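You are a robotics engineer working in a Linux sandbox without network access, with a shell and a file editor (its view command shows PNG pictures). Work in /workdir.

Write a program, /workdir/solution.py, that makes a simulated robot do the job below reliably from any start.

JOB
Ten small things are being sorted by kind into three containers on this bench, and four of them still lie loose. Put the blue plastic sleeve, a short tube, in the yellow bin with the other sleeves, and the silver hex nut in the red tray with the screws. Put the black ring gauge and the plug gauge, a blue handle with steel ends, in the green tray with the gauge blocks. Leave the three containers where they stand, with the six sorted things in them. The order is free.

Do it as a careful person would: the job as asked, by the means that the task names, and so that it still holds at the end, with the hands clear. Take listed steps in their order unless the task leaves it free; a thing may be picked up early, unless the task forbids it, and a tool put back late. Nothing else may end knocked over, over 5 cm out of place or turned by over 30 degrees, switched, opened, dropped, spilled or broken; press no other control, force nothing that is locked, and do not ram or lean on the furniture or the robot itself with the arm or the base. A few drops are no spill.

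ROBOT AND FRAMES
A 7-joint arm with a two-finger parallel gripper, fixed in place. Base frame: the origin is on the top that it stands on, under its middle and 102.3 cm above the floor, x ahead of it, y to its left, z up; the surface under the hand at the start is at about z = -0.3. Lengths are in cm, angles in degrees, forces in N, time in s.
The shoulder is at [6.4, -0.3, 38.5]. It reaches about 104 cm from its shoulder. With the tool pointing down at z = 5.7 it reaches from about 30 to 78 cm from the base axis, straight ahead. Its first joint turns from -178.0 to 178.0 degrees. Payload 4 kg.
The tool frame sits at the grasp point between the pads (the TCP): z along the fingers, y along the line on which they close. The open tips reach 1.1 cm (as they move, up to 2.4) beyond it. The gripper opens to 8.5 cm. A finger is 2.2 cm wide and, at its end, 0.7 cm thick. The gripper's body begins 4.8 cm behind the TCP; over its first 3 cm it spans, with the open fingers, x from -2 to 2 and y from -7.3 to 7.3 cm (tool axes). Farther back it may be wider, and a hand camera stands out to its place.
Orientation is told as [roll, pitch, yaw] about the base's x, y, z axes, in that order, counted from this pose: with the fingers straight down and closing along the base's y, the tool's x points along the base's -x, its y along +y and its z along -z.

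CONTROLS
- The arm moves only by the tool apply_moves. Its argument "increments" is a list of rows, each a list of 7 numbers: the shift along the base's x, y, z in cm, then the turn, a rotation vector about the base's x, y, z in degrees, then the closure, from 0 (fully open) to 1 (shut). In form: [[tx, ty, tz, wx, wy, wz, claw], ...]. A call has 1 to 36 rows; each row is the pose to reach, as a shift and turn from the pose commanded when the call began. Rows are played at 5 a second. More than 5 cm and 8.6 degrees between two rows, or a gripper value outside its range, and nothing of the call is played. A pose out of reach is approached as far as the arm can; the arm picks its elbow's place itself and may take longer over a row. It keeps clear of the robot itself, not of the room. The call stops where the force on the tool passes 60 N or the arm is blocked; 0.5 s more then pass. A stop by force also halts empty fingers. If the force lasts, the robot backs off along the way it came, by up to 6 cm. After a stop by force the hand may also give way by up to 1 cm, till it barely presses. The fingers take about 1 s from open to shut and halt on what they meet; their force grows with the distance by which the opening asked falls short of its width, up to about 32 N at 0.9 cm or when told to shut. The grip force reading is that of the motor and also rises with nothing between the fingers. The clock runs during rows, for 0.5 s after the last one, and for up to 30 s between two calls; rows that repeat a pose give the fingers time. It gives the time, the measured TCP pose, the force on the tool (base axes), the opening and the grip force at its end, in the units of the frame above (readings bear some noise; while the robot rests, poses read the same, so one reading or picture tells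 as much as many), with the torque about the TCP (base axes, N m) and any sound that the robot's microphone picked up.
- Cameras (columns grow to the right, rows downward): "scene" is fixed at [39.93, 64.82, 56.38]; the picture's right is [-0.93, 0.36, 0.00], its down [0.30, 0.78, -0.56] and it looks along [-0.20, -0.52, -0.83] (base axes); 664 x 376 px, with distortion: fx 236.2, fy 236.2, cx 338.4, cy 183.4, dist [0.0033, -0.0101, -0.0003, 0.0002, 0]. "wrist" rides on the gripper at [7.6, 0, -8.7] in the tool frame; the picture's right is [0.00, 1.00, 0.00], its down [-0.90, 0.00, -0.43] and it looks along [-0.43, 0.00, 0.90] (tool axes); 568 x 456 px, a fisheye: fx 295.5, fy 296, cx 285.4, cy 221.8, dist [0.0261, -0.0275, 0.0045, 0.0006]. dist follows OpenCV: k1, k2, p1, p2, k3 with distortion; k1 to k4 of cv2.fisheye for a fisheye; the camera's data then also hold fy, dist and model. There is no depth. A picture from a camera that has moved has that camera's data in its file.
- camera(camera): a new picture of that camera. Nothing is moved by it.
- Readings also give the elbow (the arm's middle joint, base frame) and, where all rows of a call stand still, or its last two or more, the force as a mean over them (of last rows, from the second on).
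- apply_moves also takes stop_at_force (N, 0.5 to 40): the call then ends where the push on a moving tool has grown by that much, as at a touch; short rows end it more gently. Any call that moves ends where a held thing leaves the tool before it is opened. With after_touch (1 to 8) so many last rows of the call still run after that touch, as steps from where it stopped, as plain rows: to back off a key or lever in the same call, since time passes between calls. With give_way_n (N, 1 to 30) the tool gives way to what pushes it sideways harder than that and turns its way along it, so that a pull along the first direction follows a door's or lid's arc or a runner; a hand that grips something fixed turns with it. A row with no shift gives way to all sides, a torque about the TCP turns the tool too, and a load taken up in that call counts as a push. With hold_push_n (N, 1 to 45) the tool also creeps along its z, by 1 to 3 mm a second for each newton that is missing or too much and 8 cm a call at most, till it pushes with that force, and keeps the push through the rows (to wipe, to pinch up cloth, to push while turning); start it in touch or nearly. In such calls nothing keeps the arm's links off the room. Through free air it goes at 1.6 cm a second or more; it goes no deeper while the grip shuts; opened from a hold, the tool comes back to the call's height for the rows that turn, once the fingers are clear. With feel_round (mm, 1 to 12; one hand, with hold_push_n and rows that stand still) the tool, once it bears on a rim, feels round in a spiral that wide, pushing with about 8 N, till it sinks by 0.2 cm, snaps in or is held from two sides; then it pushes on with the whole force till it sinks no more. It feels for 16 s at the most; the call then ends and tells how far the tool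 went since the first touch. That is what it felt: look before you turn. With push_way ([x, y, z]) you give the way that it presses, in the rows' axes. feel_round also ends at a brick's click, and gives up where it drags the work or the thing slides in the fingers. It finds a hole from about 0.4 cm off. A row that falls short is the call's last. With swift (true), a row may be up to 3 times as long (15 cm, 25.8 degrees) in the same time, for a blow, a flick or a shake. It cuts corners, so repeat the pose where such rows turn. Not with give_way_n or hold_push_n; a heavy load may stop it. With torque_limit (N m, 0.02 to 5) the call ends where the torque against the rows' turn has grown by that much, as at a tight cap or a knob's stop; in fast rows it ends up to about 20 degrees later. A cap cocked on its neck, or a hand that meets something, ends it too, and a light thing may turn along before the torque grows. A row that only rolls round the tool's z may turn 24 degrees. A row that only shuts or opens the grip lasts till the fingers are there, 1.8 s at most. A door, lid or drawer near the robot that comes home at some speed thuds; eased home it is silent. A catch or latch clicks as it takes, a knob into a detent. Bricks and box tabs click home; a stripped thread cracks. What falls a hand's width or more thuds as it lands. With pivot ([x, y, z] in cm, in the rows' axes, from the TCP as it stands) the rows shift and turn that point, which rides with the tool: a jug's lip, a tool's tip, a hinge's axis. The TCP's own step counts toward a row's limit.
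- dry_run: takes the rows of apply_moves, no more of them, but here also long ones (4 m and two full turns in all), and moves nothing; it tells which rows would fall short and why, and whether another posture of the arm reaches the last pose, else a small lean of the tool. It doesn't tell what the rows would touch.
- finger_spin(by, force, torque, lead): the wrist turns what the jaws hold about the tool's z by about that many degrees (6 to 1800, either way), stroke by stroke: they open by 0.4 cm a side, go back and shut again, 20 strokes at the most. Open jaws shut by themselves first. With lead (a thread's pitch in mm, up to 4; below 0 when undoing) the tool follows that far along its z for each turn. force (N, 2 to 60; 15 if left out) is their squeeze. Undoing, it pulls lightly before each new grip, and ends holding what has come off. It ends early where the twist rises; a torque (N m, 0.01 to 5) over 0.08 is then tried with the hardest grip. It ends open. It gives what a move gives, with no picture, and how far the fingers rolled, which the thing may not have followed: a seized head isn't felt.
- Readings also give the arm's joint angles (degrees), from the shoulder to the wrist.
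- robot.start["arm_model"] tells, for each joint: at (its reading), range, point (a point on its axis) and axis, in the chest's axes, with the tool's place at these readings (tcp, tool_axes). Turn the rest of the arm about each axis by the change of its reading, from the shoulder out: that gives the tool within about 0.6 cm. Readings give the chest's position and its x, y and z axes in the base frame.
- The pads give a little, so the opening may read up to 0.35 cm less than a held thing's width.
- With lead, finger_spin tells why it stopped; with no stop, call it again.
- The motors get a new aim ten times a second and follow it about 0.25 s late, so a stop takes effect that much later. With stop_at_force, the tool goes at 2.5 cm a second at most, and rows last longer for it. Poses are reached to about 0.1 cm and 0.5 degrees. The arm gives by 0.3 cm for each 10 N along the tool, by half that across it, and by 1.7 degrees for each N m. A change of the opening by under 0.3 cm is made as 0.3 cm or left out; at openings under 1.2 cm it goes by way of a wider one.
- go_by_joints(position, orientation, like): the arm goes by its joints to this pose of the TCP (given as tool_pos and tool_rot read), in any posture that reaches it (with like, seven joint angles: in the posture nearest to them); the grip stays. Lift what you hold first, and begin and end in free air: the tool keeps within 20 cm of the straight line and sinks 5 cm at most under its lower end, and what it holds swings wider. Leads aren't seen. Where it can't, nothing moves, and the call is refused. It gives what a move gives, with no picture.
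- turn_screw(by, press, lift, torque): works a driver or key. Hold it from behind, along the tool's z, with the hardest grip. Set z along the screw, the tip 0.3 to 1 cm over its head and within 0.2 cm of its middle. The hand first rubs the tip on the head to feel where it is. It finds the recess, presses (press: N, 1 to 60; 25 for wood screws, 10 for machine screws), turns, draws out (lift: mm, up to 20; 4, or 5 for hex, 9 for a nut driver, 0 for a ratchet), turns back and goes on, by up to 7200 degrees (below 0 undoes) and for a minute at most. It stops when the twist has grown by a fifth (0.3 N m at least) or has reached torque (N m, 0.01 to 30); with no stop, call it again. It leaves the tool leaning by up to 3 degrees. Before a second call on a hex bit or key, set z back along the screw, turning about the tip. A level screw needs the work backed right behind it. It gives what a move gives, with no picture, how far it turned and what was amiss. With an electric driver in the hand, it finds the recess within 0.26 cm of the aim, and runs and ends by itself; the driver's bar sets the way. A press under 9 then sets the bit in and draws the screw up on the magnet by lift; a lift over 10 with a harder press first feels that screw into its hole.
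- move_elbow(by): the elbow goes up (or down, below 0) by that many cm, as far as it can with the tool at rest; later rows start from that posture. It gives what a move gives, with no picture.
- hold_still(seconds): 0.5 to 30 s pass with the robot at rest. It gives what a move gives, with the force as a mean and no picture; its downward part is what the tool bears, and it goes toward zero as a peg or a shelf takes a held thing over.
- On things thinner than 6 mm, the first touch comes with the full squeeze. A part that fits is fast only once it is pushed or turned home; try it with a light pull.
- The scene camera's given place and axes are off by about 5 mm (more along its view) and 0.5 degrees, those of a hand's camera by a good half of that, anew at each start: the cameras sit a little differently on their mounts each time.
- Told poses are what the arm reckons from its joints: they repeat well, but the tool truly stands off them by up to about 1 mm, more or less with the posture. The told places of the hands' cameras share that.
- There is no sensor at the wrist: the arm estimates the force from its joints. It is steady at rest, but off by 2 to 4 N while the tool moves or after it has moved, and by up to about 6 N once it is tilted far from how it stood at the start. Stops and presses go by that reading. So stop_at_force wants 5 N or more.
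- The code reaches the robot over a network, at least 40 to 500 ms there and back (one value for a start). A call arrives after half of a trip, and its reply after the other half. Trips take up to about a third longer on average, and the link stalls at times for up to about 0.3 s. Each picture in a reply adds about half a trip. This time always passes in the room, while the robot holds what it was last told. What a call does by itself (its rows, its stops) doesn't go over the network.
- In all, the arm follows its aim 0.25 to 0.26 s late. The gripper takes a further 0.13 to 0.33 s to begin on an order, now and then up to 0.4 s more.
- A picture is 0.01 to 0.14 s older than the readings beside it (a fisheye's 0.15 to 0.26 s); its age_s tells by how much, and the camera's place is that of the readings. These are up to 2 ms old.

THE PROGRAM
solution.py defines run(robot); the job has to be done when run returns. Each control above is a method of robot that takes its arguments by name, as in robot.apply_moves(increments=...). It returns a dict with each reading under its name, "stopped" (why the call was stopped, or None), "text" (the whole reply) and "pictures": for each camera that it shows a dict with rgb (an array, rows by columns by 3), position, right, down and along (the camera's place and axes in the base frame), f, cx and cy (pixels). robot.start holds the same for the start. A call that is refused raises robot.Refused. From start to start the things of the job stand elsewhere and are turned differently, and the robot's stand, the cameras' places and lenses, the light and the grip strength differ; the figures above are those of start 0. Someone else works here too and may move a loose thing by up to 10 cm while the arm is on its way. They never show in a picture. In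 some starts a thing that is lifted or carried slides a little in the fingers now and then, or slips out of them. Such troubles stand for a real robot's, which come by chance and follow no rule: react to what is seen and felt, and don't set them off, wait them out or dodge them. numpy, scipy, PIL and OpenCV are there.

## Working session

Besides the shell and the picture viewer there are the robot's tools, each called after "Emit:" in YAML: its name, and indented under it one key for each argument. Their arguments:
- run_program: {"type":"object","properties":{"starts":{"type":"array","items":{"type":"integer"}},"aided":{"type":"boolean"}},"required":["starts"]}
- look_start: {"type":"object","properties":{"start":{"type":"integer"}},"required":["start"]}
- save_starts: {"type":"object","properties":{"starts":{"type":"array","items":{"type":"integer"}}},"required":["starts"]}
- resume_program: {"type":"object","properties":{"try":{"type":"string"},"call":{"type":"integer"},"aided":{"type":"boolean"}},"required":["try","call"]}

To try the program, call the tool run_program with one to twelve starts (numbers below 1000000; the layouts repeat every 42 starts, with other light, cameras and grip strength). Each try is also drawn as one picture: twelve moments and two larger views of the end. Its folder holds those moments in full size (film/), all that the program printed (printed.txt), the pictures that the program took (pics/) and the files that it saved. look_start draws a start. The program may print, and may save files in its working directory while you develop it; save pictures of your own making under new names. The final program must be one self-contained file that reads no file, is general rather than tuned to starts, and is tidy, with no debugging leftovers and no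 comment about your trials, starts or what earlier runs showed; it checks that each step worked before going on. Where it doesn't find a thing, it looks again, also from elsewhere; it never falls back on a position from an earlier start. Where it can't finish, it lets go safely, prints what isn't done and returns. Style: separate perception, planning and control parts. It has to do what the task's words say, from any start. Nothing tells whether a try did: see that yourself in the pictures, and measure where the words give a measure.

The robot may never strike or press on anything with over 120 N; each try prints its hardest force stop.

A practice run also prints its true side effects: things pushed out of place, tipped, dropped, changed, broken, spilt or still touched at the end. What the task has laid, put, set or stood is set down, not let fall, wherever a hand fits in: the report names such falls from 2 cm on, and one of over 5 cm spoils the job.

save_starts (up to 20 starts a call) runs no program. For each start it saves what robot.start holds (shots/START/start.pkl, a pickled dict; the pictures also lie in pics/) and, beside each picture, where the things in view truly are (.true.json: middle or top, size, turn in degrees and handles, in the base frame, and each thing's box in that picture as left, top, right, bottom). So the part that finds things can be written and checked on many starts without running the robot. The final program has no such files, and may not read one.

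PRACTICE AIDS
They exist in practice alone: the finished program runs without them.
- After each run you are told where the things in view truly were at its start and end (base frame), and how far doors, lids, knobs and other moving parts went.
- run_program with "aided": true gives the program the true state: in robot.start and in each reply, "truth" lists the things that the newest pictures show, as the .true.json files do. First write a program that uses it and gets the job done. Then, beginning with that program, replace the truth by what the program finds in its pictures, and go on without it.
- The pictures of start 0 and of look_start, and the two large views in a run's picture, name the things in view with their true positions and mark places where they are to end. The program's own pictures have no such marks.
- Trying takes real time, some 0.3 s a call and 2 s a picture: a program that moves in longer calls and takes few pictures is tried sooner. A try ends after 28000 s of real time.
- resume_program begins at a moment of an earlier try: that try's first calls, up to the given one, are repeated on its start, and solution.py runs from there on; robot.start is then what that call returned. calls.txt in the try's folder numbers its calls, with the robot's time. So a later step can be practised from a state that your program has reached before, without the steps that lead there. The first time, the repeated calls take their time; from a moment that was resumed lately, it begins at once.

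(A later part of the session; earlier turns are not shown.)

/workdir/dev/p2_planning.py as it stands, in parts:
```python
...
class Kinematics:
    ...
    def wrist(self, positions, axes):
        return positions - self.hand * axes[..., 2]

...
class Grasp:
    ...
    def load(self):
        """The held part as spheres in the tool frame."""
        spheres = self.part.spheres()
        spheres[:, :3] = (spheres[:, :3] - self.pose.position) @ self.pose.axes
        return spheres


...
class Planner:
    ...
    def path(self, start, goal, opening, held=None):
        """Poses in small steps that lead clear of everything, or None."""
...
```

Emit:
run_program:
  starts: [16864,16865,16866,16867,16868,16869,16870,16871,16872,16873]

```text
start 16864: the program ran to its end; ended at 249 s after 122 calls; force stops 0; side effects: none; picture: runs/040_start16864/film.png
truly, at the start (base frame, cm): protective sleeve middle [19.4, -25.7, 2.6], turned 68.0 degrees; yellow parts bin top [56.2, -23.9, 0.3], turned 149.0 degrees; hex nut middle [12.7, -23.7, 0.7], turned -76.0 degrees; reject tray top [36.4, -46.3, 0.4], turned 139.0 degrees; ring gauge middle [76.5, -23.2, 0.9], turned 65.0 degrees; pass tray top [72.6, -47.6, 0.4], turned 139.0 degrees; plug gauge middle [85.2, -30.7, 0.9], turned -114.0 degrees; protective sleeve middle [52.6, -29.8, 3.0], turned 139.0 degrees; parts bin middle [56.2, -23.9, 4.2], turned 149.0 degrees; spray bottle trigger middle [43.1, 1.1, 22.4], turned to -0.0 degrees (shut 0.0, open 20.0); protective sleeve middle [59.9, -17.9, 3.0], turned 139.0 degrees; cap screw middle [43.1, -46.4, 1.4], turned 139.0 degrees; reject tray middle [36.4, -46.3, 1.1], turned 139.0 degrees; spray bottle middle [40.3, 3.5, 13.4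], turned 139.0 degrees; cap screw middle [38.2, -52.6, 2.6], turned 139.0 degrees; pass tray middle [72.6, -47.6, 1.1], turned 139.0 degrees
truly, at the end (base frame, cm): protective sleeve middle [55.6, -23.5, 3.0], turned 48.0 degrees; yellow parts bin top [56.2, -23.9, 0.3], turned 149.0 degrees; hex nut middle [34.8, -45.2, 1.2], turned -36.0 degrees; reject tray top [36.4, -46.3, 0.4], turned 139.0 degrees; ring gauge middle [71.0, -42.4, 1.4], turned 114.0 degrees; pass tray top [72.6, -47.6, 0.4], turned 139.0 degrees; plug gauge middle [68.3, -48.0, 1.4], turned 151.0 degrees; reject tray middle [36.4, -46.3, 1.1], turned 139.0 degrees; cap screw middle [38.2, -52.6, 2.6], turned 139.0 degrees; cap screw middle [43.1, -46.4, 1.4], turned 139.0 degrees; protective sleeve middle [52.6, -29.8, 3.0], turned 139.0 degrees; parts bin middle [56.2, -23.9, 4.2], turned 149.0 degrees; spray bottle trigger middle [43.1, 1.1, 22.4], turned to -0.0 degrees (shut 0.0, open 20.0)
truly, parts that move: spray bottle trigger turns from 0 (shut) to 20 (open) degrees: -0 at the start, -0 to -0 on the way, -0 at the end
The ring gauge: it didn't come up with the hand.
The ring gauge: the move was stopped: stopped in row 6: the held thing left the tool; the commanded pose is now the measured one.

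start 16865: the program ran to its end; ended at 259 s after 127 calls; force stops 0; side effects: none; picture: runs/040_start16865/film.png
truly, at the start (base frame, cm): protective sleeve middle [58.4, 35.7, 1.9], turned -150.0 degrees; yellow parts bin top [51.6, 3.2, -0.4], turned 54.0 degrees; hex nut middle [59.0, 47.7, 0.0], turned -28.0 degrees; reject tray top [30.8, 24.7, -0.3], turned 44.0 degrees; ring gauge middle [41.7, -14.9, 0.2], turned 118.0 degrees; pass tray top [26.7, -11.3, -0.3], turned 44.0 degrees; plug gauge middle [30.2, -33.9, 0.2], turned -97.0 degrees; gauge block middle [23.0, -19.0, 0.2], turned 44.0 degrees; pass tray middle [26.7, -11.3, 0.4], turned 44.0 degrees; gauge block middle [18.8, -14.7, 0.2], turned 44.0 degrees; protective sleeve middle [57.3, -0.9, 2.3], turned 44.0 degrees; parts bin middle [51.6, 3.2, 3.5], turned 54.0 degrees; protective sleeve middle [46.0, 7.3, 2.3], turned 44.0 degrees
truly, at the end (base frame, cm): protective sleeve middle [51.8, 3.5, 2.3], turned 100.0 degrees; yellow parts bin top [51.6, 3.2, -0.4], turned 54.0 degrees; hex nut middle [34.4, 28.2, 0.5], turned 116.0 degrees; reject tray top [30.8, 24.7, -0.3], turned 44.0 degrees; ring gauge middle [28.3, -12.6, 0.7], turned 78.0 degrees; pass tray top [26.7, -11.3, -0.3], turned 44.0 degrees; plug gauge middle [31.7, -7.3, 0.7], turned -16.0 degrees; cap screw middle [30.2, 18.0, 0.7], turned 44.0 degrees; cap screw middle [24.4, 23.4, 1.9], turned 44.0 degrees; reject tray middle [30.8, 24.7, 0.4], turned 44.0 degrees; protective sleeve middle [46.0, 7.3, 2.3], turned 44.0 degrees; parts bin middle [51.6, 3.2, 3.5], turned 54.0 degrees
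truly, parts that move: spray bottle trigger turns from 0 (shut) to 20 (open) degrees: -0 at the start, -0 to -0 on the way, -0 at the end
The hex nut: the fingers shut to 1.7 cm, not to its width.
The hex nut: the move was stopped: stopped in row 5: the held thing left the tool; the commanded pose is now the measured one.

start 16866: the program ran to its end; ended at 219 s after 109 calls; force stops 0; side effects: none; picture: runs/040_start16866/film.png
truly, at the start (base frame, cm): protective sleeve middle [47.3, -32.1, 1.7], turned 33.0 degrees; yellow parts bin top [31.2, -30.3, -0.5], turned 12.0 degrees; hex nut middle [57.5, -8.3, -0.2], turned -62.0 degrees; reject tray top [30.3, -0.4, -0.4], turned 2.0 degrees; ring gauge middle [16.0, -44.7, 0.1], turned 10.0 degrees; pass tray top [3.0, -24.2, -0.4], turned 2.0 degrees; plug gauge middle [0.7, -45.2, 0.0], turned -30.0 degrees; spray bottle trigger middle [57.8, -39.6, 21.6], turned to -0.0 degrees (shut 0.0, open 20.0); spray bottle middle [61.4, -39.5, 12.6], turned 2.0 degrees; protective sleeve middle [29.8, -23.5, 2.1], turned 2.0 degrees; parts bin middle [31.2, -30.3, 3.3], turned 12.0 degrees; protective sleeve middle [32.6, -37.2, 2.1], turned 2.0 degrees
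truly, at the end (base frame, cm): protective sleeve middle [29.2, -30.2, 1.4], turned 80.0 degrees; yellow parts bin top [31.2, -30.3, -0.5], turned 12.0 degrees; hex nut middle [35.5, -1.4, 0.3], turned -62.0 degrees; reject tray top [30.3, -0.4, -0.4], turned 2.0 degrees; ring gauge middle [2.0, -26.4, 0.6], turned -42.0 degrees; pass tray top [3.0, -24.2, -0.4], turned 2.0 degrees; plug gauge middle [7.9, -24.6, 0.5], turned -51.0 degrees; cap screw middle [24.7, 3.0, 1.8], turned 2.0 degrees; cap screw middle [25.4, -4.9, 0.5], turned 2.0 degrees; reject tray middle [30.3, -0.4, 0.3], turned 2.0 degrees; protective sleeve middle [29.9, -23.3, 2.1], turned 1.0 degrees; parts bin middle [31.2, -30.3, 3.3], turned 12.0 degrees
truly, parts that move: spray bottle trigger turns from 0 (shut) to 20 (open) degrees: -0 at the start, -0 to -0 on the way, -0 at the end
The sleeve: it left the fingers on the way.
The ring gauge: the move was stopped: stopped in row 7: the held thing left the tool; the commanded pose is now the measured one.

start 16867: the program ran to its end; ended at 251 s after 139 calls; force stops 0; side effects: none; picture: runs/040_start16867/film.png
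truly, at the start (base frame, cm): protective sleeve middle [32.1, 5.3, 2.2], turned -30.0 degrees; yellow parts bin top [52.5, 14.2, -0.1], turned -175.0 degrees; hex nut middle [38.4, 3.8, 0.3], turned 122.0 degrees; reject tray top [49.9, -15.7, 0.0], turned 175.0 degrees; ring gauge middle [70.4, 28.6, 0.5], turned -58.0 degrees; pass tray top [79.8, 4.8, 0.0], turned 175.0 degrees; plug gauge middle [82.6, 24.8, 0.5], turned -174.0 degrees; protective sleeve middle [53.1, 7.2, 2.6], turned 175.0 degrees; parts bin middle [52.5, 14.2, 3.8], turned -175.0 degrees; protective sleeve middle [51.8, 21.1, 2.6], turned 175.0 degrees; spray bottle trigger middle [27.0, 26.4, 22.0], turned to -0.0 degrees (shut 0.0, open 20.0); cap screw middle [55.4, -11.8, 1.0], turned 175.0 degrees; reject tray middle [49.9, -15.7, 0.7], turned 175.0 degrees; pass tray middle [79.8, 4.8, 0.7], turned 175.0 degrees; cap screw middle [55.1, -19.7, 2.2], turned 175.0 degrees; spray bottle middle [23.4, 26.7, 13.0], turned 175.0 degrees
truly, at the end (base frame, cm): protective sleeve middle [51.5, 14.3, 2.6], turned -80.0 degrees; yellow parts bin top [52.5, 14.2, -0.1], turned -175.0 degrees; hex nut middle [49.1, -15.6, 0.8], turned 108.0 degrees; reject tray top [49.9, -15.7, 0.0], turned 175.0 degrees; ring gauge middle [80.7, 3.3, 1.0], turned -140.0 degrees; pass tray top [79.8, 4.8, 0.0], turned 175.0 degrees; plug gauge middle [74.5, 4.8, 1.0], turned -132.0 degrees; reject tray middle [49.9, -15.7, 0.7], turned 175.0 degrees; cap screw middle [55.1, -19.7, 2.2], turned 175.0 degrees; cap screw middle [55.4, -11.8, 1.0], turned 175.0 degrees; protective sleeve middle [53.1, 7.2, 2.6], turned 175.0 degrees; parts bin middle [52.5, 14.2, 3.8], turned -175.0 degrees; spray bottle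 trigger middle [27.0, 26.4, 22.0], turned to -0.0 degrees (shut 0.0, open 20.0)
truly, parts that move: spray bottle trigger turns from 0 (shut) to 20 (open) degrees: -0 at the start, -0 to -0 on the way, -0 at the end
The hex nut: it no longer lies where it was seen.
The plug gauge: the move was stopped: stopped in row 4: the held thing left the tool; the commanded pose is now the measured one.
The plug gauge: it didn't come up with the hand.
The plug gauge: it didn't come up with the hand.

start 16868: the program ran to its end; ended at 316 s after 146 calls; force stops 0; side effects: none; picture: runs/040_start16868/film.png
truly, at the start (base frame, cm): protective sleeve middle [29.0, -10.7, 1.8], turned 56.0 degrees; yellow parts bin top [52.9, -25.9, -0.4], turned 149.0 degrees; hex nut middle [8.4, -32.7, -0.1], turned 97.0 degrees; reject tray top [33.2, -48.6, -0.3], turned 139.0 degrees; ring gauge middle [72.0, -33.4, 0.2], turned 42.0 degrees; pass tray top [69.4, -49.5, -0.3], turned 139.0 degrees; plug gauge middle [91.6, -42.8, 0.1], turned 21.0 degrees; spray bottle trigger middle [39.5, -1.2, 21.7], turned to -0.0 degrees (shut 0.0, open 20.0); spray bottle middle [36.8, 1.2, 12.7], turned 139.0 degrees
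truly, at the end (base frame, cm): protective sleeve middle [52.2, -25.6, 2.2], turned 87.0 degrees; yellow parts bin top [52.9, -25.9, -0.4], turned 149.0 degrees; hex nut middle [32.5, -48.3, 0.4], turned -150.0 degrees; reject tray top [33.2, -48.6, -0.3], turned 139.0 degrees; ring gauge middle [71.5, -51.0, 0.7], turned 85.0 degrees; pass tray top [69.4, -49.5, -0.3], turned 139.0 degrees; plug gauge middle [66.5, -46.5, 0.6], turned 15.0 degrees; reject tray middle [33.2, -48.6, 0.4], turned 139.0 degrees; cap screw middle [35.1, -54.9, 1.9], turned 139.0 degrees; cap screw middle [39.9, -48.6, 0.7], turned 139.0 degrees; protective sleeve middle [49.3, -31.9, 2.2], turned 139.0 degrees; parts bin middle [52.9, -25.9, 3.4], turned 149.0 degrees; spray bottle trigger middle [39.5, -1.2, 21.7], turned to -0.0 degrees (shut 0.0, open 20.0)
truly, parts that move: spray bottle trigger turns from 0 (shut) to 20 (open) degrees: -0 at the start, -0 to -0 on the way, -0 at the end
The hex nut: the fingers shut to 1.6 cm, not to its width.
The plug gauge: it didn't come up with the hand.
The plug gauge: the move was stopped: stopped in row 4: the held thing left the tool; the commanded pose is now the measured one.

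start 16869: the program ran to its end; ended at 267 s after 124 calls; force stops 0; side effects: none; picture: runs/040_start16869/film.png
truly, at the start (base frame, cm): protective sleeve middle [21.6, 20.5, 2.4], turned -20.0 degrees; hex nut middle [40.0, 6.6, 0.5], turned 33.0 degrees; reject tray top [57.6, 2.8, 0.3], turned 179.0 degrees; ring gauge middle [76.8, 47.8, 0.8], turned -97.0 degrees; pass tray top [86.0, 25.3, 0.3], turned 179.0 degrees; plug gauge middle [94.7, 38.4, 0.7], turned -22.0 degrees; spray bottle trigger middle [31.9, 43.4, 22.3], turned to -0.0 degrees (shut 0.0, open 20.0); spray bottle middle [28.3, 43.4, 13.3], turned -180.0 degrees; oil can middle [3.2, 38.9, 9.1], turned -151.0 degrees; protective sleeve middle [57.1, 39.7, 2.8], turned 179.0 degrees; parts bin middle [58.2, 32.8, 4.0], turned -171.0 degrees; protective sleeve middle [59.3, 25.9, 2.8], turned 179.0 degrees
truly, at the end (base frame, cm): protective sleeve middle [58.2, 32.8, 2.8], turned -21.0 degrees; yellow parts bin top [58.2, 32.8, 0.2], turned -171.0 degrees; hex nut middle [55.3, 3.1, 1.0], turned 3.0 degrees; reject tray top [57.6, 2.8, 0.3], turned 179.0 degrees; ring gauge middle [87.8, 27.0, 1.3], turned -97.0 degrees; pass tray top [85.7, 24.8, 0.3], turned -179.0 degrees; plug gauge middle [82.5, 24.3, 1.2], turned -40.0 degrees; reject tray middle [57.6, 2.8, 1.0], turned 179.0 degrees; cap screw middle [63.1, -0.8, 2.5], turned 179.0 degrees; cap screw middle [62.8, 7.1, 1.3], turned 179.0 degrees; protective sleeve middle [59.3, 25.9, 2.8], turned 179.0 degrees; parts bin middle [58.2, 32.8, 4.0], turned -171.0 degrees
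truly, parts that move: spray bottle trigger turns from 0 (shut) to 20 (open) degrees: -0 at the start, -0 to -0 on the way, -0 at the end

start 16870: the program ran to its end; ended at 239 s after 121 calls; force stops 0; side effects: none; picture: runs/040_start16870/film.png
truly, at the start (base frame, cm): protective sleeve middle [34.6, 38.4, 2.2], turned -25.0 degrees; yellow parts bin top [53.3, 32.8, -0.1], turned -164.0 degrees; hex nut middle [15.8, -0.1, 0.3], turned -40.0 degrees; reject tray top [56.6, 2.9, 0.0], turned -174.0 degrees; ring gauge middle [73.0, 42.1, 0.5], turned -112.0 degrees; pass tray top [81.9, 28.8, 0.0], turned -174.0 degrees; plug gauge middle [103.1, 31.3, 0.5], turned 130.0 degrees; cap screw middle [61.2, 7.9, 1.0], turned -174.0 degrees; reject tray middle [56.6, 2.9, 0.7], turned -174.0 degrees; cap screw middle [62.4, 0.1, 2.2], turned -174.0 degrees; protective sleeve middle [55.3, 26.0, 2.6], turned -174.0 degrees; parts bin middle [53.3, 32.8, 3.8], turned -164.0 degrees; protective sleeve middle [51.4, 39.5, 2.6], turned -174.0 degrees; spray bottle trigger middle [26.0, 39.8, 22.0], turned to -0.0 degrees (shut 0.0, open 20.0)
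truly, at the end (base frame, cm): protective sleeve middle [53.3, 33.0, 2.6], turned -85.0 degrees; yellow parts bin top [53.3, 32.8, -0.1], turned -164.0 degrees; hex nut middle [53.7, 2.5, 0.8], turned -29.0 degrees; reject tray top [56.6, 2.9, 0.0], turned -174.0 degrees; ring gauge middle [76.1, 29.2, 1.0], turned -152.0 degrees; pass tray top [81.9, 28.8, 0.0], turned -174.0 degrees; plug gauge middle [103.1, 31.3, 0.5], turned 130.0 degrees; cap screw middle [62.4, 0.1, 2.2], turned -174.0 degrees; cap screw middle [61.2, 7.9, 1.0], turned -174.0 degrees; reject tray middle [56.6, 2.9, 0.7], turned -174.0 degrees; protective sleeve middle [55.3, 26.0, 2.6], turned -174.0 degrees; parts bin middle [53.3, 32.8, 3.8], turned -164.0 degrees
truly, parts that move: spray bottle trigger turns from 0 (shut) to 20 (open) degrees: -0 at the start, -0 to -0 on the way, -0 at the end
The hex nut: the fingers shut to 1.6 cm, not to its width.
The plug gauge: the hand can't get at it.
The plug gauge: the hand can't get at it.
The plug gauge: the hand can't get at it.
Not done: the plug gauge isn't in the green tray.

start 16871: the program ran to its end; ended at 269 s after 133 calls; force stops 0; side effects: none; picture: runs/040_start16871/film.png
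truly, at the start (base frame, cm): protective sleeve middle [31.7, 27.9, 2.4], turned 0.0 degrees; yellow parts bin top [62.1, 25.8, 0.2], turned -171.0 degrees; hex nut middle [23.5, 16.0, 0.5], turned -115.0 degrees; reject tray top [61.9, -4.2, 0.3], turned 179.0 degrees; ring gauge middle [85.8, 38.8, 0.8], turned 38.0 degrees; pass tray top [90.1, 18.5, 0.3], turned 179.0 degrees; plug gauge middle [93.2, 37.3, 0.7], turned -85.0 degrees; spray bottle trigger middle [36.0, 36.0, 22.3], turned to -0.0 degrees (shut 0.0, open 20.0); spray bottle middle [32.3, 36.0, 13.3], turned 179.0 degrees; protective sleeve middle [61.0, 32.7, 2.8], turned 179.0 degrees; parts bin middle [62.1, 25.8, 4.0], turned -171.0 degrees; protective sleeve middle [63.3, 18.9, 2.8], turned 179.0 degrees
truly, at the end (base frame, cm): protective sleeve middle [62.1, 24.9, 2.8], turned 40.0 degrees; yellow parts bin top [62.2, 25.8, 0.2], turned -171.0 degrees; hex nut middle [60.0, -4.3, 1.0], turned -176.0 degrees; reject tray top [61.9, -4.2, 0.3], turned 179.0 degrees; ring gauge middle [84.3, 18.6, 1.3], turned 5.0 degrees; pass tray top [90.1, 18.5, 0.3], turned 179.0 degrees; plug gauge middle [93.7, 19.7, 1.2], turned 174.0 degrees; reject tray middle [61.9, -4.2, 1.0], turned 179.0 degrees; cap screw middle [67.3, -7.8, 2.5], turned 179.0 degrees; cap screw middle [67.0, 0.1, 1.3], turned 179.0 degrees; protective sleeve middle [63.3, 18.9, 2.8], turned 179.0 degrees; parts bin middle [62.2, 25.8, 4.0], turned -171.0 degrees
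truly, parts that move: spray bottle trigger turns from 0 (shut) to 20 (open) degrees: -0 at the start, -0 to -0 on the way, -0 at the end
The ring gauge: the move was stopped: stopped in row 8: the held thing left the tool; the commanded pose is now the measured one.
The plug gauge: the fingers shut to 0.9 cm, not to its width.

start 16872: the program ran to its end; ended at 281 s after 146 calls; force stops 0; side effects: none; picture: runs/040_start16872/film.png
truly, at the start (base frame, cm): protective sleeve middle [27.4, 36.5, 2.5], turned -40.0 degrees; yellow parts bin top [42.3, 29.6, 0.2], turned -164.0 degrees; hex nut middle [31.3, -0.4, 0.6], turned 4.0 degrees; reject tray top [45.6, -0.2, 0.3], turned -174.0 degrees; ring gauge middle [60.9, 37.4, 0.8], turned -9.0 degrees; pass tray top [70.9, 25.7, 0.3], turned -174.0 degrees; plug gauge middle [75.4, 44.8, 0.8], turned -12.0 degrees; spray bottle trigger middle [15.1, 36.7, 22.3], turned to -0.0 degrees (shut 0.0, open 20.0); spray bottle middle [11.4, 36.3, 13.3], turned -174.0 degrees; protective sleeve middle [40.3, 36.3, 2.9], turned -174.0 degrees; parts bin middle [42.3, 29.6, 4.1], turned -164.0 degrees; protective sleeve middle [44.3, 22.9, 2.9], turned -174.0 degrees
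truly, at the end (base frame, cm): protective sleeve middle [42.4, 29.6, 2.9], turned -108.0 degrees; yellow parts bin top [42.3, 29.6, 0.2], turned -164.0 degrees; hex nut middle [43.5, -0.4, 1.1], turned 118.0 degrees; reject tray top [45.6, -0.2, 0.3], turned -174.0 degrees; ring gauge middle [72.1, 24.0, 1.3], turned -139.0 degrees; pass tray top [70.9, 25.7, 0.3], turned -174.0 degrees; plug gauge middle [66.3, 25.7, 1.3], turned 58.0 degrees; reject tray middle [45.6, -0.2, 1.0], turned -174.0 degrees; cap screw middle [51.4, -3.1, 2.5], turned -174.0 degrees; cap screw middle [50.1, 4.7, 1.3], turned -174.0 degrees; protective sleeve middle [44.3, 22.9, 2.9], turned -174.0 degrees; parts bin middle [42.3, 29.6, 4.1], turned -164.0 degrees
truly, parts that move: spray bottle trigger turns from 0 (shut) to 20 (open) degrees: -0 at the start, -0 to -0 on the way, -0 at the end
The hex nut: the fingers shut to 1.6 cm, not to its width.
The hex nut: the move was stopped: stopped in row 8: the held thing left the tool; the commanded pose is now the measured one.
The hex nut: the move was stopped: stopped in row 4: the held thing left the tool; the commanded pose is now the measured one.

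start 16873: the program ran to its end; ended at 260 s after 112 calls; force stops 0; side effects: none; picture: runs/040_start16873/film.png
truly, at the start (base frame, cm): protective sleeve middle [39.8, 4.9, 2.5], turned -103.0 degrees; yellow parts bin top [46.9, -9.8, 0.2], turned 143.0 degrees; hex nut middle [35.8, -1.2, 0.6], turned 64.0 degrees; reject tray top [24.9, -30.1, 0.3], turned 133.0 degrees; ring gauge middle [68.4, -16.0, 0.8], turned 178.0 degrees; pass tray top [60.8, -35.1, 0.3], turned 133.0 degrees; plug gauge middle [75.0, -50.6, 0.8], turned -93.0 degrees; cap screw middle [31.6, -30.9, 1.3], turned 133.0 degrees; cap screw middle [26.1, -36.5, 2.5], turned 133.0 degrees; reject tray middle [24.9, -30.1, 1.0], turned 133.0 degrees; protective sleeve middle [42.7, -15.3, 2.9], turned 133.0 degrees; parts bin middle [46.9, -9.8, 4.1], turned 143.0 degrees; pass tray middle [60.8, -35.1, 1.0], turned 133.0 degrees; protective sleeve middle [51.2, -4.2, 2.9], turned 133.0 degrees; gauge block middle [64.0, -43.0, 0.8], turned 133.0 degrees
truly, at the end (base frame, cm): protective sleeve middle [51.0, -11.3, 2.9], turned -52.0 degrees; yellow parts bin top [46.9, -9.8, 0.2], turned 143.0 degrees; hex nut middle [23.8, -28.5, 1.1], turned 60.0 degrees; reject tray top [24.9, -30.1, 0.3], turned 133.0 degrees; ring gauge middle [60.5, -37.0, 1.3], turned 88.0 degrees; pass tray top [60.8, -35.1, 0.3], turned 133.0 degrees; plug gauge middle [58.3, -31.4, 1.3], turned 8.0 degrees; cap screw middle [26.1, -36.5, 2.5], turned 133.0 degrees; cap screw middle [31.6, -30.9, 1.3], turned 133.0 degrees; reject tray middle [24.9, -30.1, 1.0], turned 133.0 degrees; protective sleeve middle [42.7, -15.3, 2.9], turned 133.0 degrees; parts bin middle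 [46.9, -9.8, 4.1], turned 143.0 degrees
truly, parts that move: spray bottle trigger turns from 0 (shut) to 20 (open) degrees: -0 at the start, -0 to -0 on the way, -0 at the end
```

```bash
cd /workdir/dev && cat ends.py && python ends.py 040_ && cp m1.png m040.png && python ends.py 039_ && cp m1.png m039.png && ls -la m0*.png m1.png
```

```text
import cv2,glob,os,sys,numpy as np
rows=[]
for D in sorted(sum((glob.glob('../runs/'+p+'*') for p in sys.argv[1:]),[])):
    fs=sorted(glob.glob(D+'/pics/*wrist.png'),key=lambda f:int(os.path.basename(f).split('_')[0]))[-3:]
    im=np.hstack([cv2.resize(cv2.imread(f)[0:250,159:409],(160,160),interpolation=cv2.INTER_AREA) for f in fs])
    cv2.putText(im,D.split('start')[1],(3,16),0,.6,(255,255,255),2); rows.append(np.pad(im,((0,4),(0,8),(0,0))))
while len(rows)%3: rows.append(rows[0]*0)
cv2.imwrite('m1.png',np.vstack([np.hstack(rows[k:k+3]) for k in range(0,len(rows),3)]))
-rw-r--r-- 1 agent agent 1424814 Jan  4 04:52 m039.png
-rw-r--r-- 1 agent agent 1291530 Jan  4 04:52 m040.png
-rw-r--r-- 1 agent agent 1424814 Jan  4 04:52 m1.png
```

View /workdir/dev/m040.png

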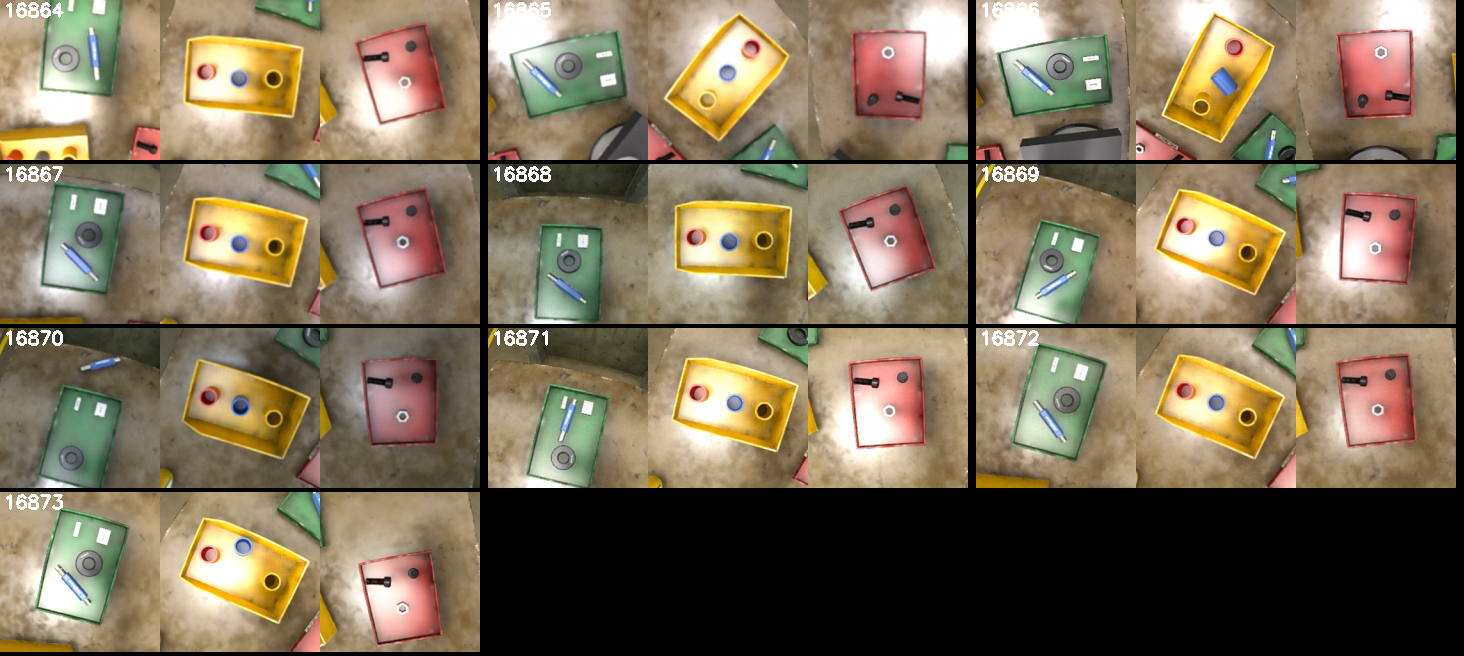

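View /workdir/dev/m039.png

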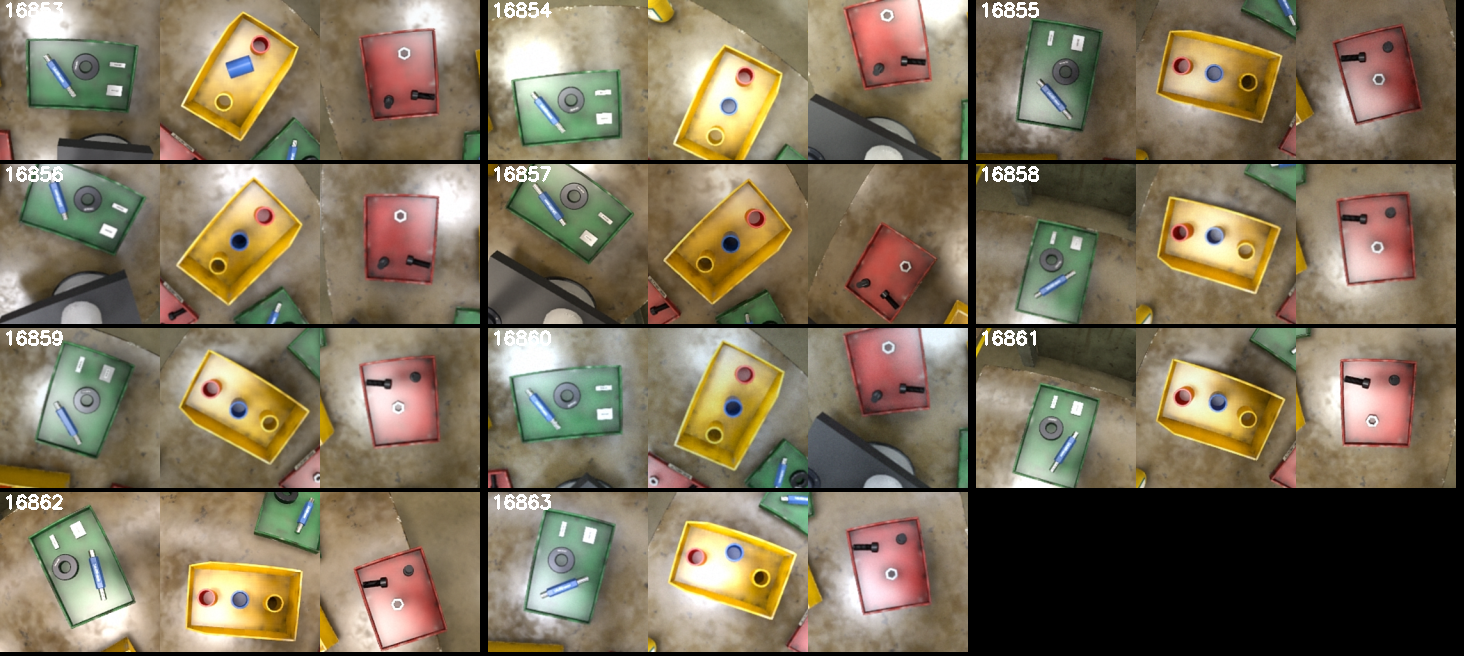

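```bash
cd /workdir && ls runs/040_start16869 runs/040_start16869/film && cat runs/040_start16869/printed.txt && cat runs/040_start16869/calls.txt | cut -c1-200 | head -130
```

```text
runs/040_start16869:
calls.txt
film
film.png
pics
printed.txt
solution.py

runs/040_start16869/film:
00_0s.png
01_12s.png
02_36s.png
03_56s.png
04_75s.png
05_94s.png
06_120s.png
07_143s.png
08_169s.png
09_200s.png
10_239s.png
11_267s.png
1 2.7 s apply_moves
2 5.7 s apply_moves
3 6.0 s camera
4 7.5 s camera
5 11.6 s apply_moves
6 11.7 s camera
7 15.7 s apply_moves
8 15.8 s camera
9 19.8 s apply_moves
10 20.0 s camera
11 24.1 s apply_moves
12 24.2 s camera
13 29.2 s apply_moves
14 30.5 s move_elbow
15 30.7 s camera
16 35.8 s apply_moves
17 35.9 s camera
18 40.4 s apply_moves
19 44.9 s apply_moves
20 47.4 s apply_moves
21 50.6 s apply_moves
22 51.9 s apply_moves
23 56.5 s apply_moves
24 59.0 s apply_moves
25 62.6 s apply_moves
26 64.0 s apply_moves
27 69.4 s apply_moves
28 71.9 s apply_moves
29 72.1 s camera
30 75.5 s apply_moves
31 77.2 s apply_moves
32 77.3 s camera
33 80.4 s apply_moves
34 81.7 s apply_moves
35 82.9 s apply_moves
36 87.7 s apply_moves
37 92.2 s apply_moves
38 94.5 s apply_moves
39 95.9 s apply_moves
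40 98.0 s apply_moves
41 99.9 s apply_moves
42 101.7 s apply_moves
43 101.8 s camera
44 105.2 s apply_moves
45 105.4 s camera
46 108.0 s apply_moves
47 109.7 s apply_moves
48 109.9 s camera
49 112.7 s apply_moves
50 114.0 s apply_moves
51 115.3 s apply_moves
52 118.4 s apply_moves
53 120.4 s apply_moves
54 122.6 s apply_moves
55 124.1 s apply_moves
56 125.4 s apply_moves
57 127.1 s apply_moves
58 129.0 s apply_moves
59 129.2 s camera
60 133.9 s apply_moves
61 134.1 s camera
62 137.5 s apply_moves
63 139.1 s apply_moves
64 140.4 s apply_moves
65 142.6 s move_elbow
66 144.1 s apply_moves
67 146.6 s move_elbow
68 146.8 s camera
69 150.4 s apply_moves
70 152.7 s apply_moves
71 154.9 s apply_moves
72 159.8 s move_elbow
73 161.6 s apply_moves
74 165.1 s move_elbow
75 167.4 s apply_moves
76 168.6 s apply_moves
77 172.4 s apply_moves
78 174.9 s move_elbow
79 177.6 s apply_moves
80 186.3 s go_by_joints
81 189.0 s apply_moves
82 191.1 s apply_moves
83 191.3 s camera
84 195.1 s apply_moves
85 197.0 s apply_moves
86 197.2 s camera
87 200.2 s apply_moves
88 202.0 s apply_moves
89 203.4 s apply_moves
90 205.8 s apply_moves
91 208.6 s apply_moves
92 210.6 s apply_moves
93 213.1 s move_elbow
94 214.8 s apply_moves
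95 216.8 s apply_moves
96 219.2 s apply_moves
97 220.7 s apply_moves
98 221.9 s apply_moves
99 223.8 s apply_moves
100 225.9 s apply_moves
101 227.8 s apply_moves
102 228.0 s camera
103 231.3 s apply_moves
104 231.4 s camera
105 234.2 s apply_moves
106 235.7 s apply_moves
107 235.8 s camera
108 238.9 s apply_moves
109 240.2 s apply_moves
110 241.7 s apply_moves
111 245.2 s apply_moves
112 247.2 s apply_moves
113 249.8 s apply_moves
114 251.4 s apply_moves
115 252.7 s apply_moves
116 254.3 s apply_moves
117 255.8 s apply_moves
118 256.0 s camera
119 259.1 s apply_moves
120 259.3 s camera
121 262.8 s apply_moves
122 262.9 s camera
123 266.6 s apply_moves
124 266.7 s camera
```

View /workdir/runs/040_start16869/film.png

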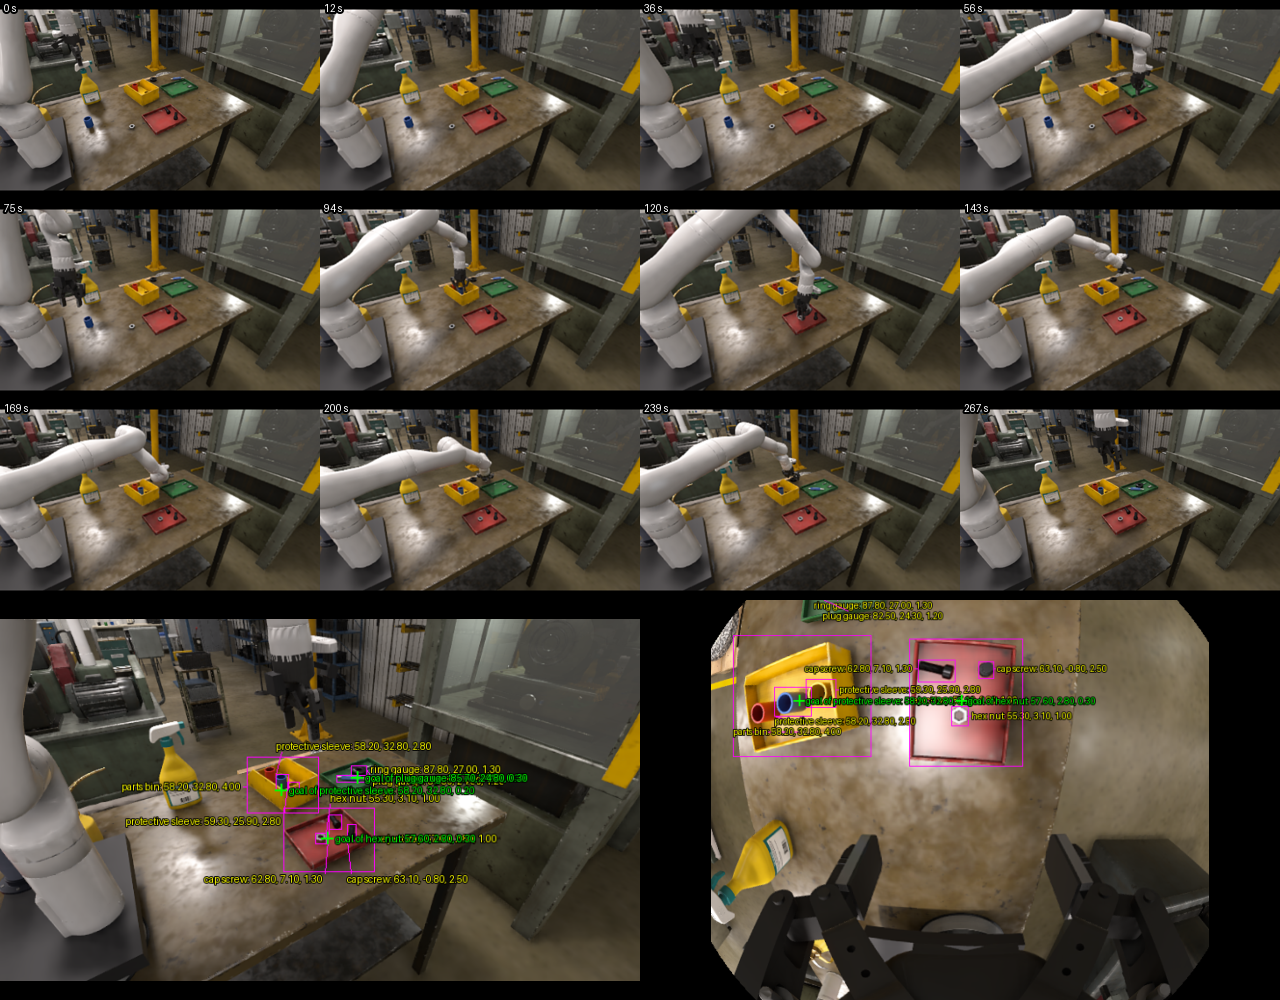

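```bash
cd /workdir && grep -n "^def \|^class \|^    def \|^# " solution.py
```

```text
20:# =============================================================================
21:# Geometry
22:# =============================================================================
28:# An upright block with rounded corners; all obstacles are made of these.
32:def turn(axis, angle):
38:def angle_between(axes, others):
43:def wrap(angle, period=2 * np.pi):
47:def combinations(*values):
52:def place_points(points, positions, axes):
57:def distances_to_each(solids, points):
70:def distance_to_solids(solids, points):
74:def corner_distance(a, b):
79:# =============================================================================
80:# The robot's shape
81:# =============================================================================
85:# The robot's own stand: its plate, its foot, the arm's column and the post.
91:def tip_reach(opening):
96:def tip_drop(axes, opening):
103:def finger_spheres(opening):
111:def body_spheres(opening):
125:def hand_spheres(opening):
129:# =============================================================================
130:# The things of the job
131:# =============================================================================
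133:# "bevel" is the length and the height of what is cut off the top at a container's front end.
141:# Each part is a prism: "length" runs along its axis, and "sides" is 0 where it is round.
152:# The spray bottle on the bench: the room it takes, and its yellow body as heights and half widths.
158:class Container:
165:    def kind(self):
169:    def floor_z(self):
173:    def contents(self):
181:    def to_base(self, local):
184:    def wall_distances(self, points):
189:    def depth_inside(self, points):
192:    def wall_heading(self, point):
195:    def note_taken(self, point):
199:    def block(self):
203:    def walls(self):
210:    def solids(self):
215:class Part:
224:    def kind(self):
228:    def height(self):
234:    def radius(self):
238:    def slack(self):
243:    def middle(self):
246:    def solids(self):
257:    def spheres(self):
270:# =============================================================================
271:# Perception
272:# =============================================================================
278:def colour_masks(rgb):
283:    def hues(middle, spread):
298:def glare_mask(rgb):
303:def edge_field(lab, blur):
312:def sample(image, pixels):
317:def sight_blocked(camera, points, solids, margin):
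325:def level_grid(middle, half_x, half_y, step):
331:def blobs_as_solids(mask, grid, least_cells, margin, bottom, top):
344:class Picture:
347:    def __init__(self, data, robot_spheres):
363:    def project(self, points):
377:    def rays(self, pixels):
384:    def at_height(self, rays, z):
388:    def pixel_size(self, points):
391:    def slant(self, point):
396:    def unhidden(self, spheres):
405:    def clear_of(self, solids, margin):
410:    def shows(self, points, mask=True):
415:    def read(self, name, blur, pixels):
427:    def edge_support(self, starts, ends, blur):
434:def hand_camera_error(picture, tool, opening):
450:class Outline:
453:    def __init__(self, corners, spacing, colour, symmetry, holes=(), least_slant=0.0):
473:    def agreement(self, picture, feet, yaws, slack):
500:    def support(self, pictures, feet, yaws, slack):
506:    def fit(self, pictures, foot, spread):
524:def container_outline(name):
534:def bottle_outline():
543:def part_outline(name, lying):
556:def blob_places(picture, colour, z, least_area):
564:def round_places(picture, radii, z, most):
579:def matches(outline, pictures, guesses, bench_z, least_score):
598:def find_container(name, pictures, bench_z, known):
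606:def find_bottles(pictures, bench_z, known, containers):
616:def find_again(part, picture, askew):
632:def find_load(container, picture):
644:def find_tall_things(pictures, bench_z, explained):
662:class Scene:
667:    def __init__(self):
679:    def add_to_survey(self, picture):
687:    def find_containers(self):
691:    def find_obstacles(self):
699:    def close_survey(self, z):
711:    def update(self, picture):
717:    def follow_container(self, known, picture):
728:    def notice_parts(self, picture):
747:    def weigh(self, picture, place, names, spread):
771:    def forget(self, name, near=None):
775:    def expect(self, part):
784:    def clutter(self):
788:    def best_sightings(self):
792:    def parts(self):
795:    def part_solids(self, ignore=None):
798:    def solids(self, ignore=None):
801:    def blocks(self):
805:    def resting_point(self, point):
809:    def settled(self, part):
822:    def may_have_fallen(self, name, place):
825:    def in_plain_view(self, picture, points, ignore=None):
831:    def beyond_known_bench(self, points):
837:    def is_sorted(self, part):
841:    def unsorted(self):
846:    def more_to_come(self, part):
851:# =============================================================================
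852:# Planning
853:# =============================================================================
859:def tightness(clearance, wanted, least):
864:def cheapest(known_cost, further_cost, batch=150):
879:class Kinematics:
889:    def __init__(self, start):
897:    def bearing(self, positions):
901:    def within_sweep(self, positions):
905:    def arc(self, first, last):
914:    def wrist(self, positions, axes):
917:    def elbow(self, wrist, sway=0.0):
930:    def link_spheres(self, positions, axes, sways):
940:    def to_states(self, positions, axes):
950:    def to_poses(self, states):
955:    def spare_reach(self, positions, axes):
961:    def wrist_angles(self, positions, axes):
971:    def strain(self, positions, axes):
985:class Grasp:
995:    def pose_at(self, opening):
1001:    def raised(self, height):
1004:    def shifted(self, by):
1008:    def load(self):
1015:# Many grasps of one part, a row for each.
1020:class Placement:
1027:    def hover(self):
1031:class Planner:
1041:    def __init__(self, kinematics, scene, camera_mount):
1046:    def gaps(self, positions, axes, opening, ignore=None, load=None):
1058:    def clearance(self, positions, axes, opening, ignore=None, load=None):
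1061:    def link_gaps(self, positions, axes, solids, sways):
1066:    def cramps_elbow(self, path):
1073:    def view(self, target, distance, lowest, unlike=(), best_slant=0.0):
1099:    def survey_target(self, hand, looks):
1114:    def search_spot(self, last_place, looks):
1134:    def grasp_options(part):
1152:    def grasp_table(self, part):
1177:    def grasps(self, part, failed=(), firm_only=True):
1203:    def with_play(self, grasp, plays):
1217:    def width_and_span(part, heading, pitch, twist):
1225:    def centre_pads(part, spots, rolled, axes, heights):
1237:    def next_part(self, names):
1249:    def ways_to_rest(grasp):
1271:    def placement(self, grasp, container):
1296:    def carried_to(grasp, feet, swing):
1301:    def transfer(self, part, container, failed=()):
1313:    def relocation(self, part, failed=()):
1344:    def awkwardness(self, part, feet, swing):
1354:    def bare_spot(self, earlier):
1368:    def way_to_free_air(self, pose):
1383:    def way_back(self, pose, opening):
1391:    def outstretched_pose(self):
1397:    def path(self, start, goal, opening, held=None):
1432:    def straight_path(self, start, goal):
1436:    def routes(self, first, last):
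1457:    def step_counts(corners):
1461:    def in_steps(self, corners):
1466:    def effort(self, corners, held):
1471:    def exposure(self, positions, part):
1482:# =============================================================================
1483:# Control
1484:# =============================================================================
1489:class StepFailed(Exception):
1493:class Arm:
1501:    def __init__(self, robot, kinematics):
1508:    def pose(self):
1513:    def width(self):
1517:    def holds_something(self):
1521:    def wrist_flipped(self):
1524:    def spheres(self):
1533:    def command(self, control, **arguments):
1542:    def play(self, steps, **options):
1559:    def follow(self, path, stride, cramped=False):
1587:    def stretches(self, path, most_turn):
1595:    def slide(self, goal, stride, guarded=False):
1603:    def shift(self, by, stride, guarded=False):
1606:    def set_opening(self, opening):
1610:    def grip(self, grasp):
1620:    def raise_elbow(self, tolerance=ELBOW_TOLERANCE):
1626:    def unwind(self):
1635:    def unflip_wrist(self):
1643:class Cameras:
1646:    def __init__(self, robot, arm):
1652:    def take(self, camera):
1660:# =============================================================================
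1661:# The job
1662:# =============================================================================
1664:class OutOfMeans(StepFailed):
1668:class Job:
1675:    def __init__(self, robot):
1686:    def run(self):
1703:    def look(self, target, close=False, unlike=(), slant=0.0):
1715:    def try_look(self, target, **how):
1724:    def survey(self):
1741:    def feel_bench(self):
1763:    def touch(self, spot):
1775:    def locate(self, name):
1803:    def inspect(self):
1814:    def sort(self, name):
1829:    def move_part(self, part):
1851:    def pick(self, part, grasp):
1880:    def set_down(self, placement, container):
1892:    def let_go(self):
1912:    def go(self, goal):
1918:    def follow(self, path, stride):
1921:    def mend_posture(self):
1926:def run(robot):
```

```bash
cd /workdir && ls runs/040_start16869/pics | tr '\n' ' '; cd dev && python - <<'E'
import cv2,glob,os,numpy as np,json
fs=sorted(glob.glob('../runs/040_start16869/pics/*wrist.png'),key=lambda f:int(os.path.basename(f).split('_')[0]))[-12:]
ims=[]
for f in fs:
    im=cv2.imread(f); j=json.load(open(f[:-4]+'.json'))
    im=cv2.resize(im,(426,342))
    cv2.putText(im,os.path.basename(f)[:3]+' '+str(np.round(j['position']).astype(int).tolist()),(5,20),0,.6,(255,255,255),2); ims.append(im)
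cv2.imwrite('m1.png',np.vstack([np.hstack(ims[k:k+4]) for k in range(0,12,4)]))
E
```

```text
000_scene.json 000_scene.png 000_wrist.json 000_wrist.png 004_scene.json 004_scene.png 005_wrist.json 005_wrist.png 008_wrist.json 008_wrist.png 010_wrist.json 010_wrist.png 013_wrist.json 013_wrist.png 015_wrist.json 015_wrist.png 019_wrist.json 019_wrist.png 022_wrist.json 022_wrist.png 039_wrist.json 039_wrist.png 043_wrist.json 043_wrist.png 058_wrist.json 058_wrist.png 061_wrist.json 061_wrist.png 064_wrist.json 064_wrist.png 078_wrist.json 078_wrist.png 081_wrist.json 081_wrist.png 089_wrist.json 089_wrist.png 109_wrist.json 109_wrist.png 112_wrist.json 112_wrist.png 131_wrist.json 131_wrist.png 133_wrist.json 133_wrist.png 136_wrist.json 136_wrist.png 149_wrist.json 149_wrist.png 151_wrist.json 151_wrist.png 153_wrist.json 153_wrist.png 156_wrist.json 156_wrist.png 
```

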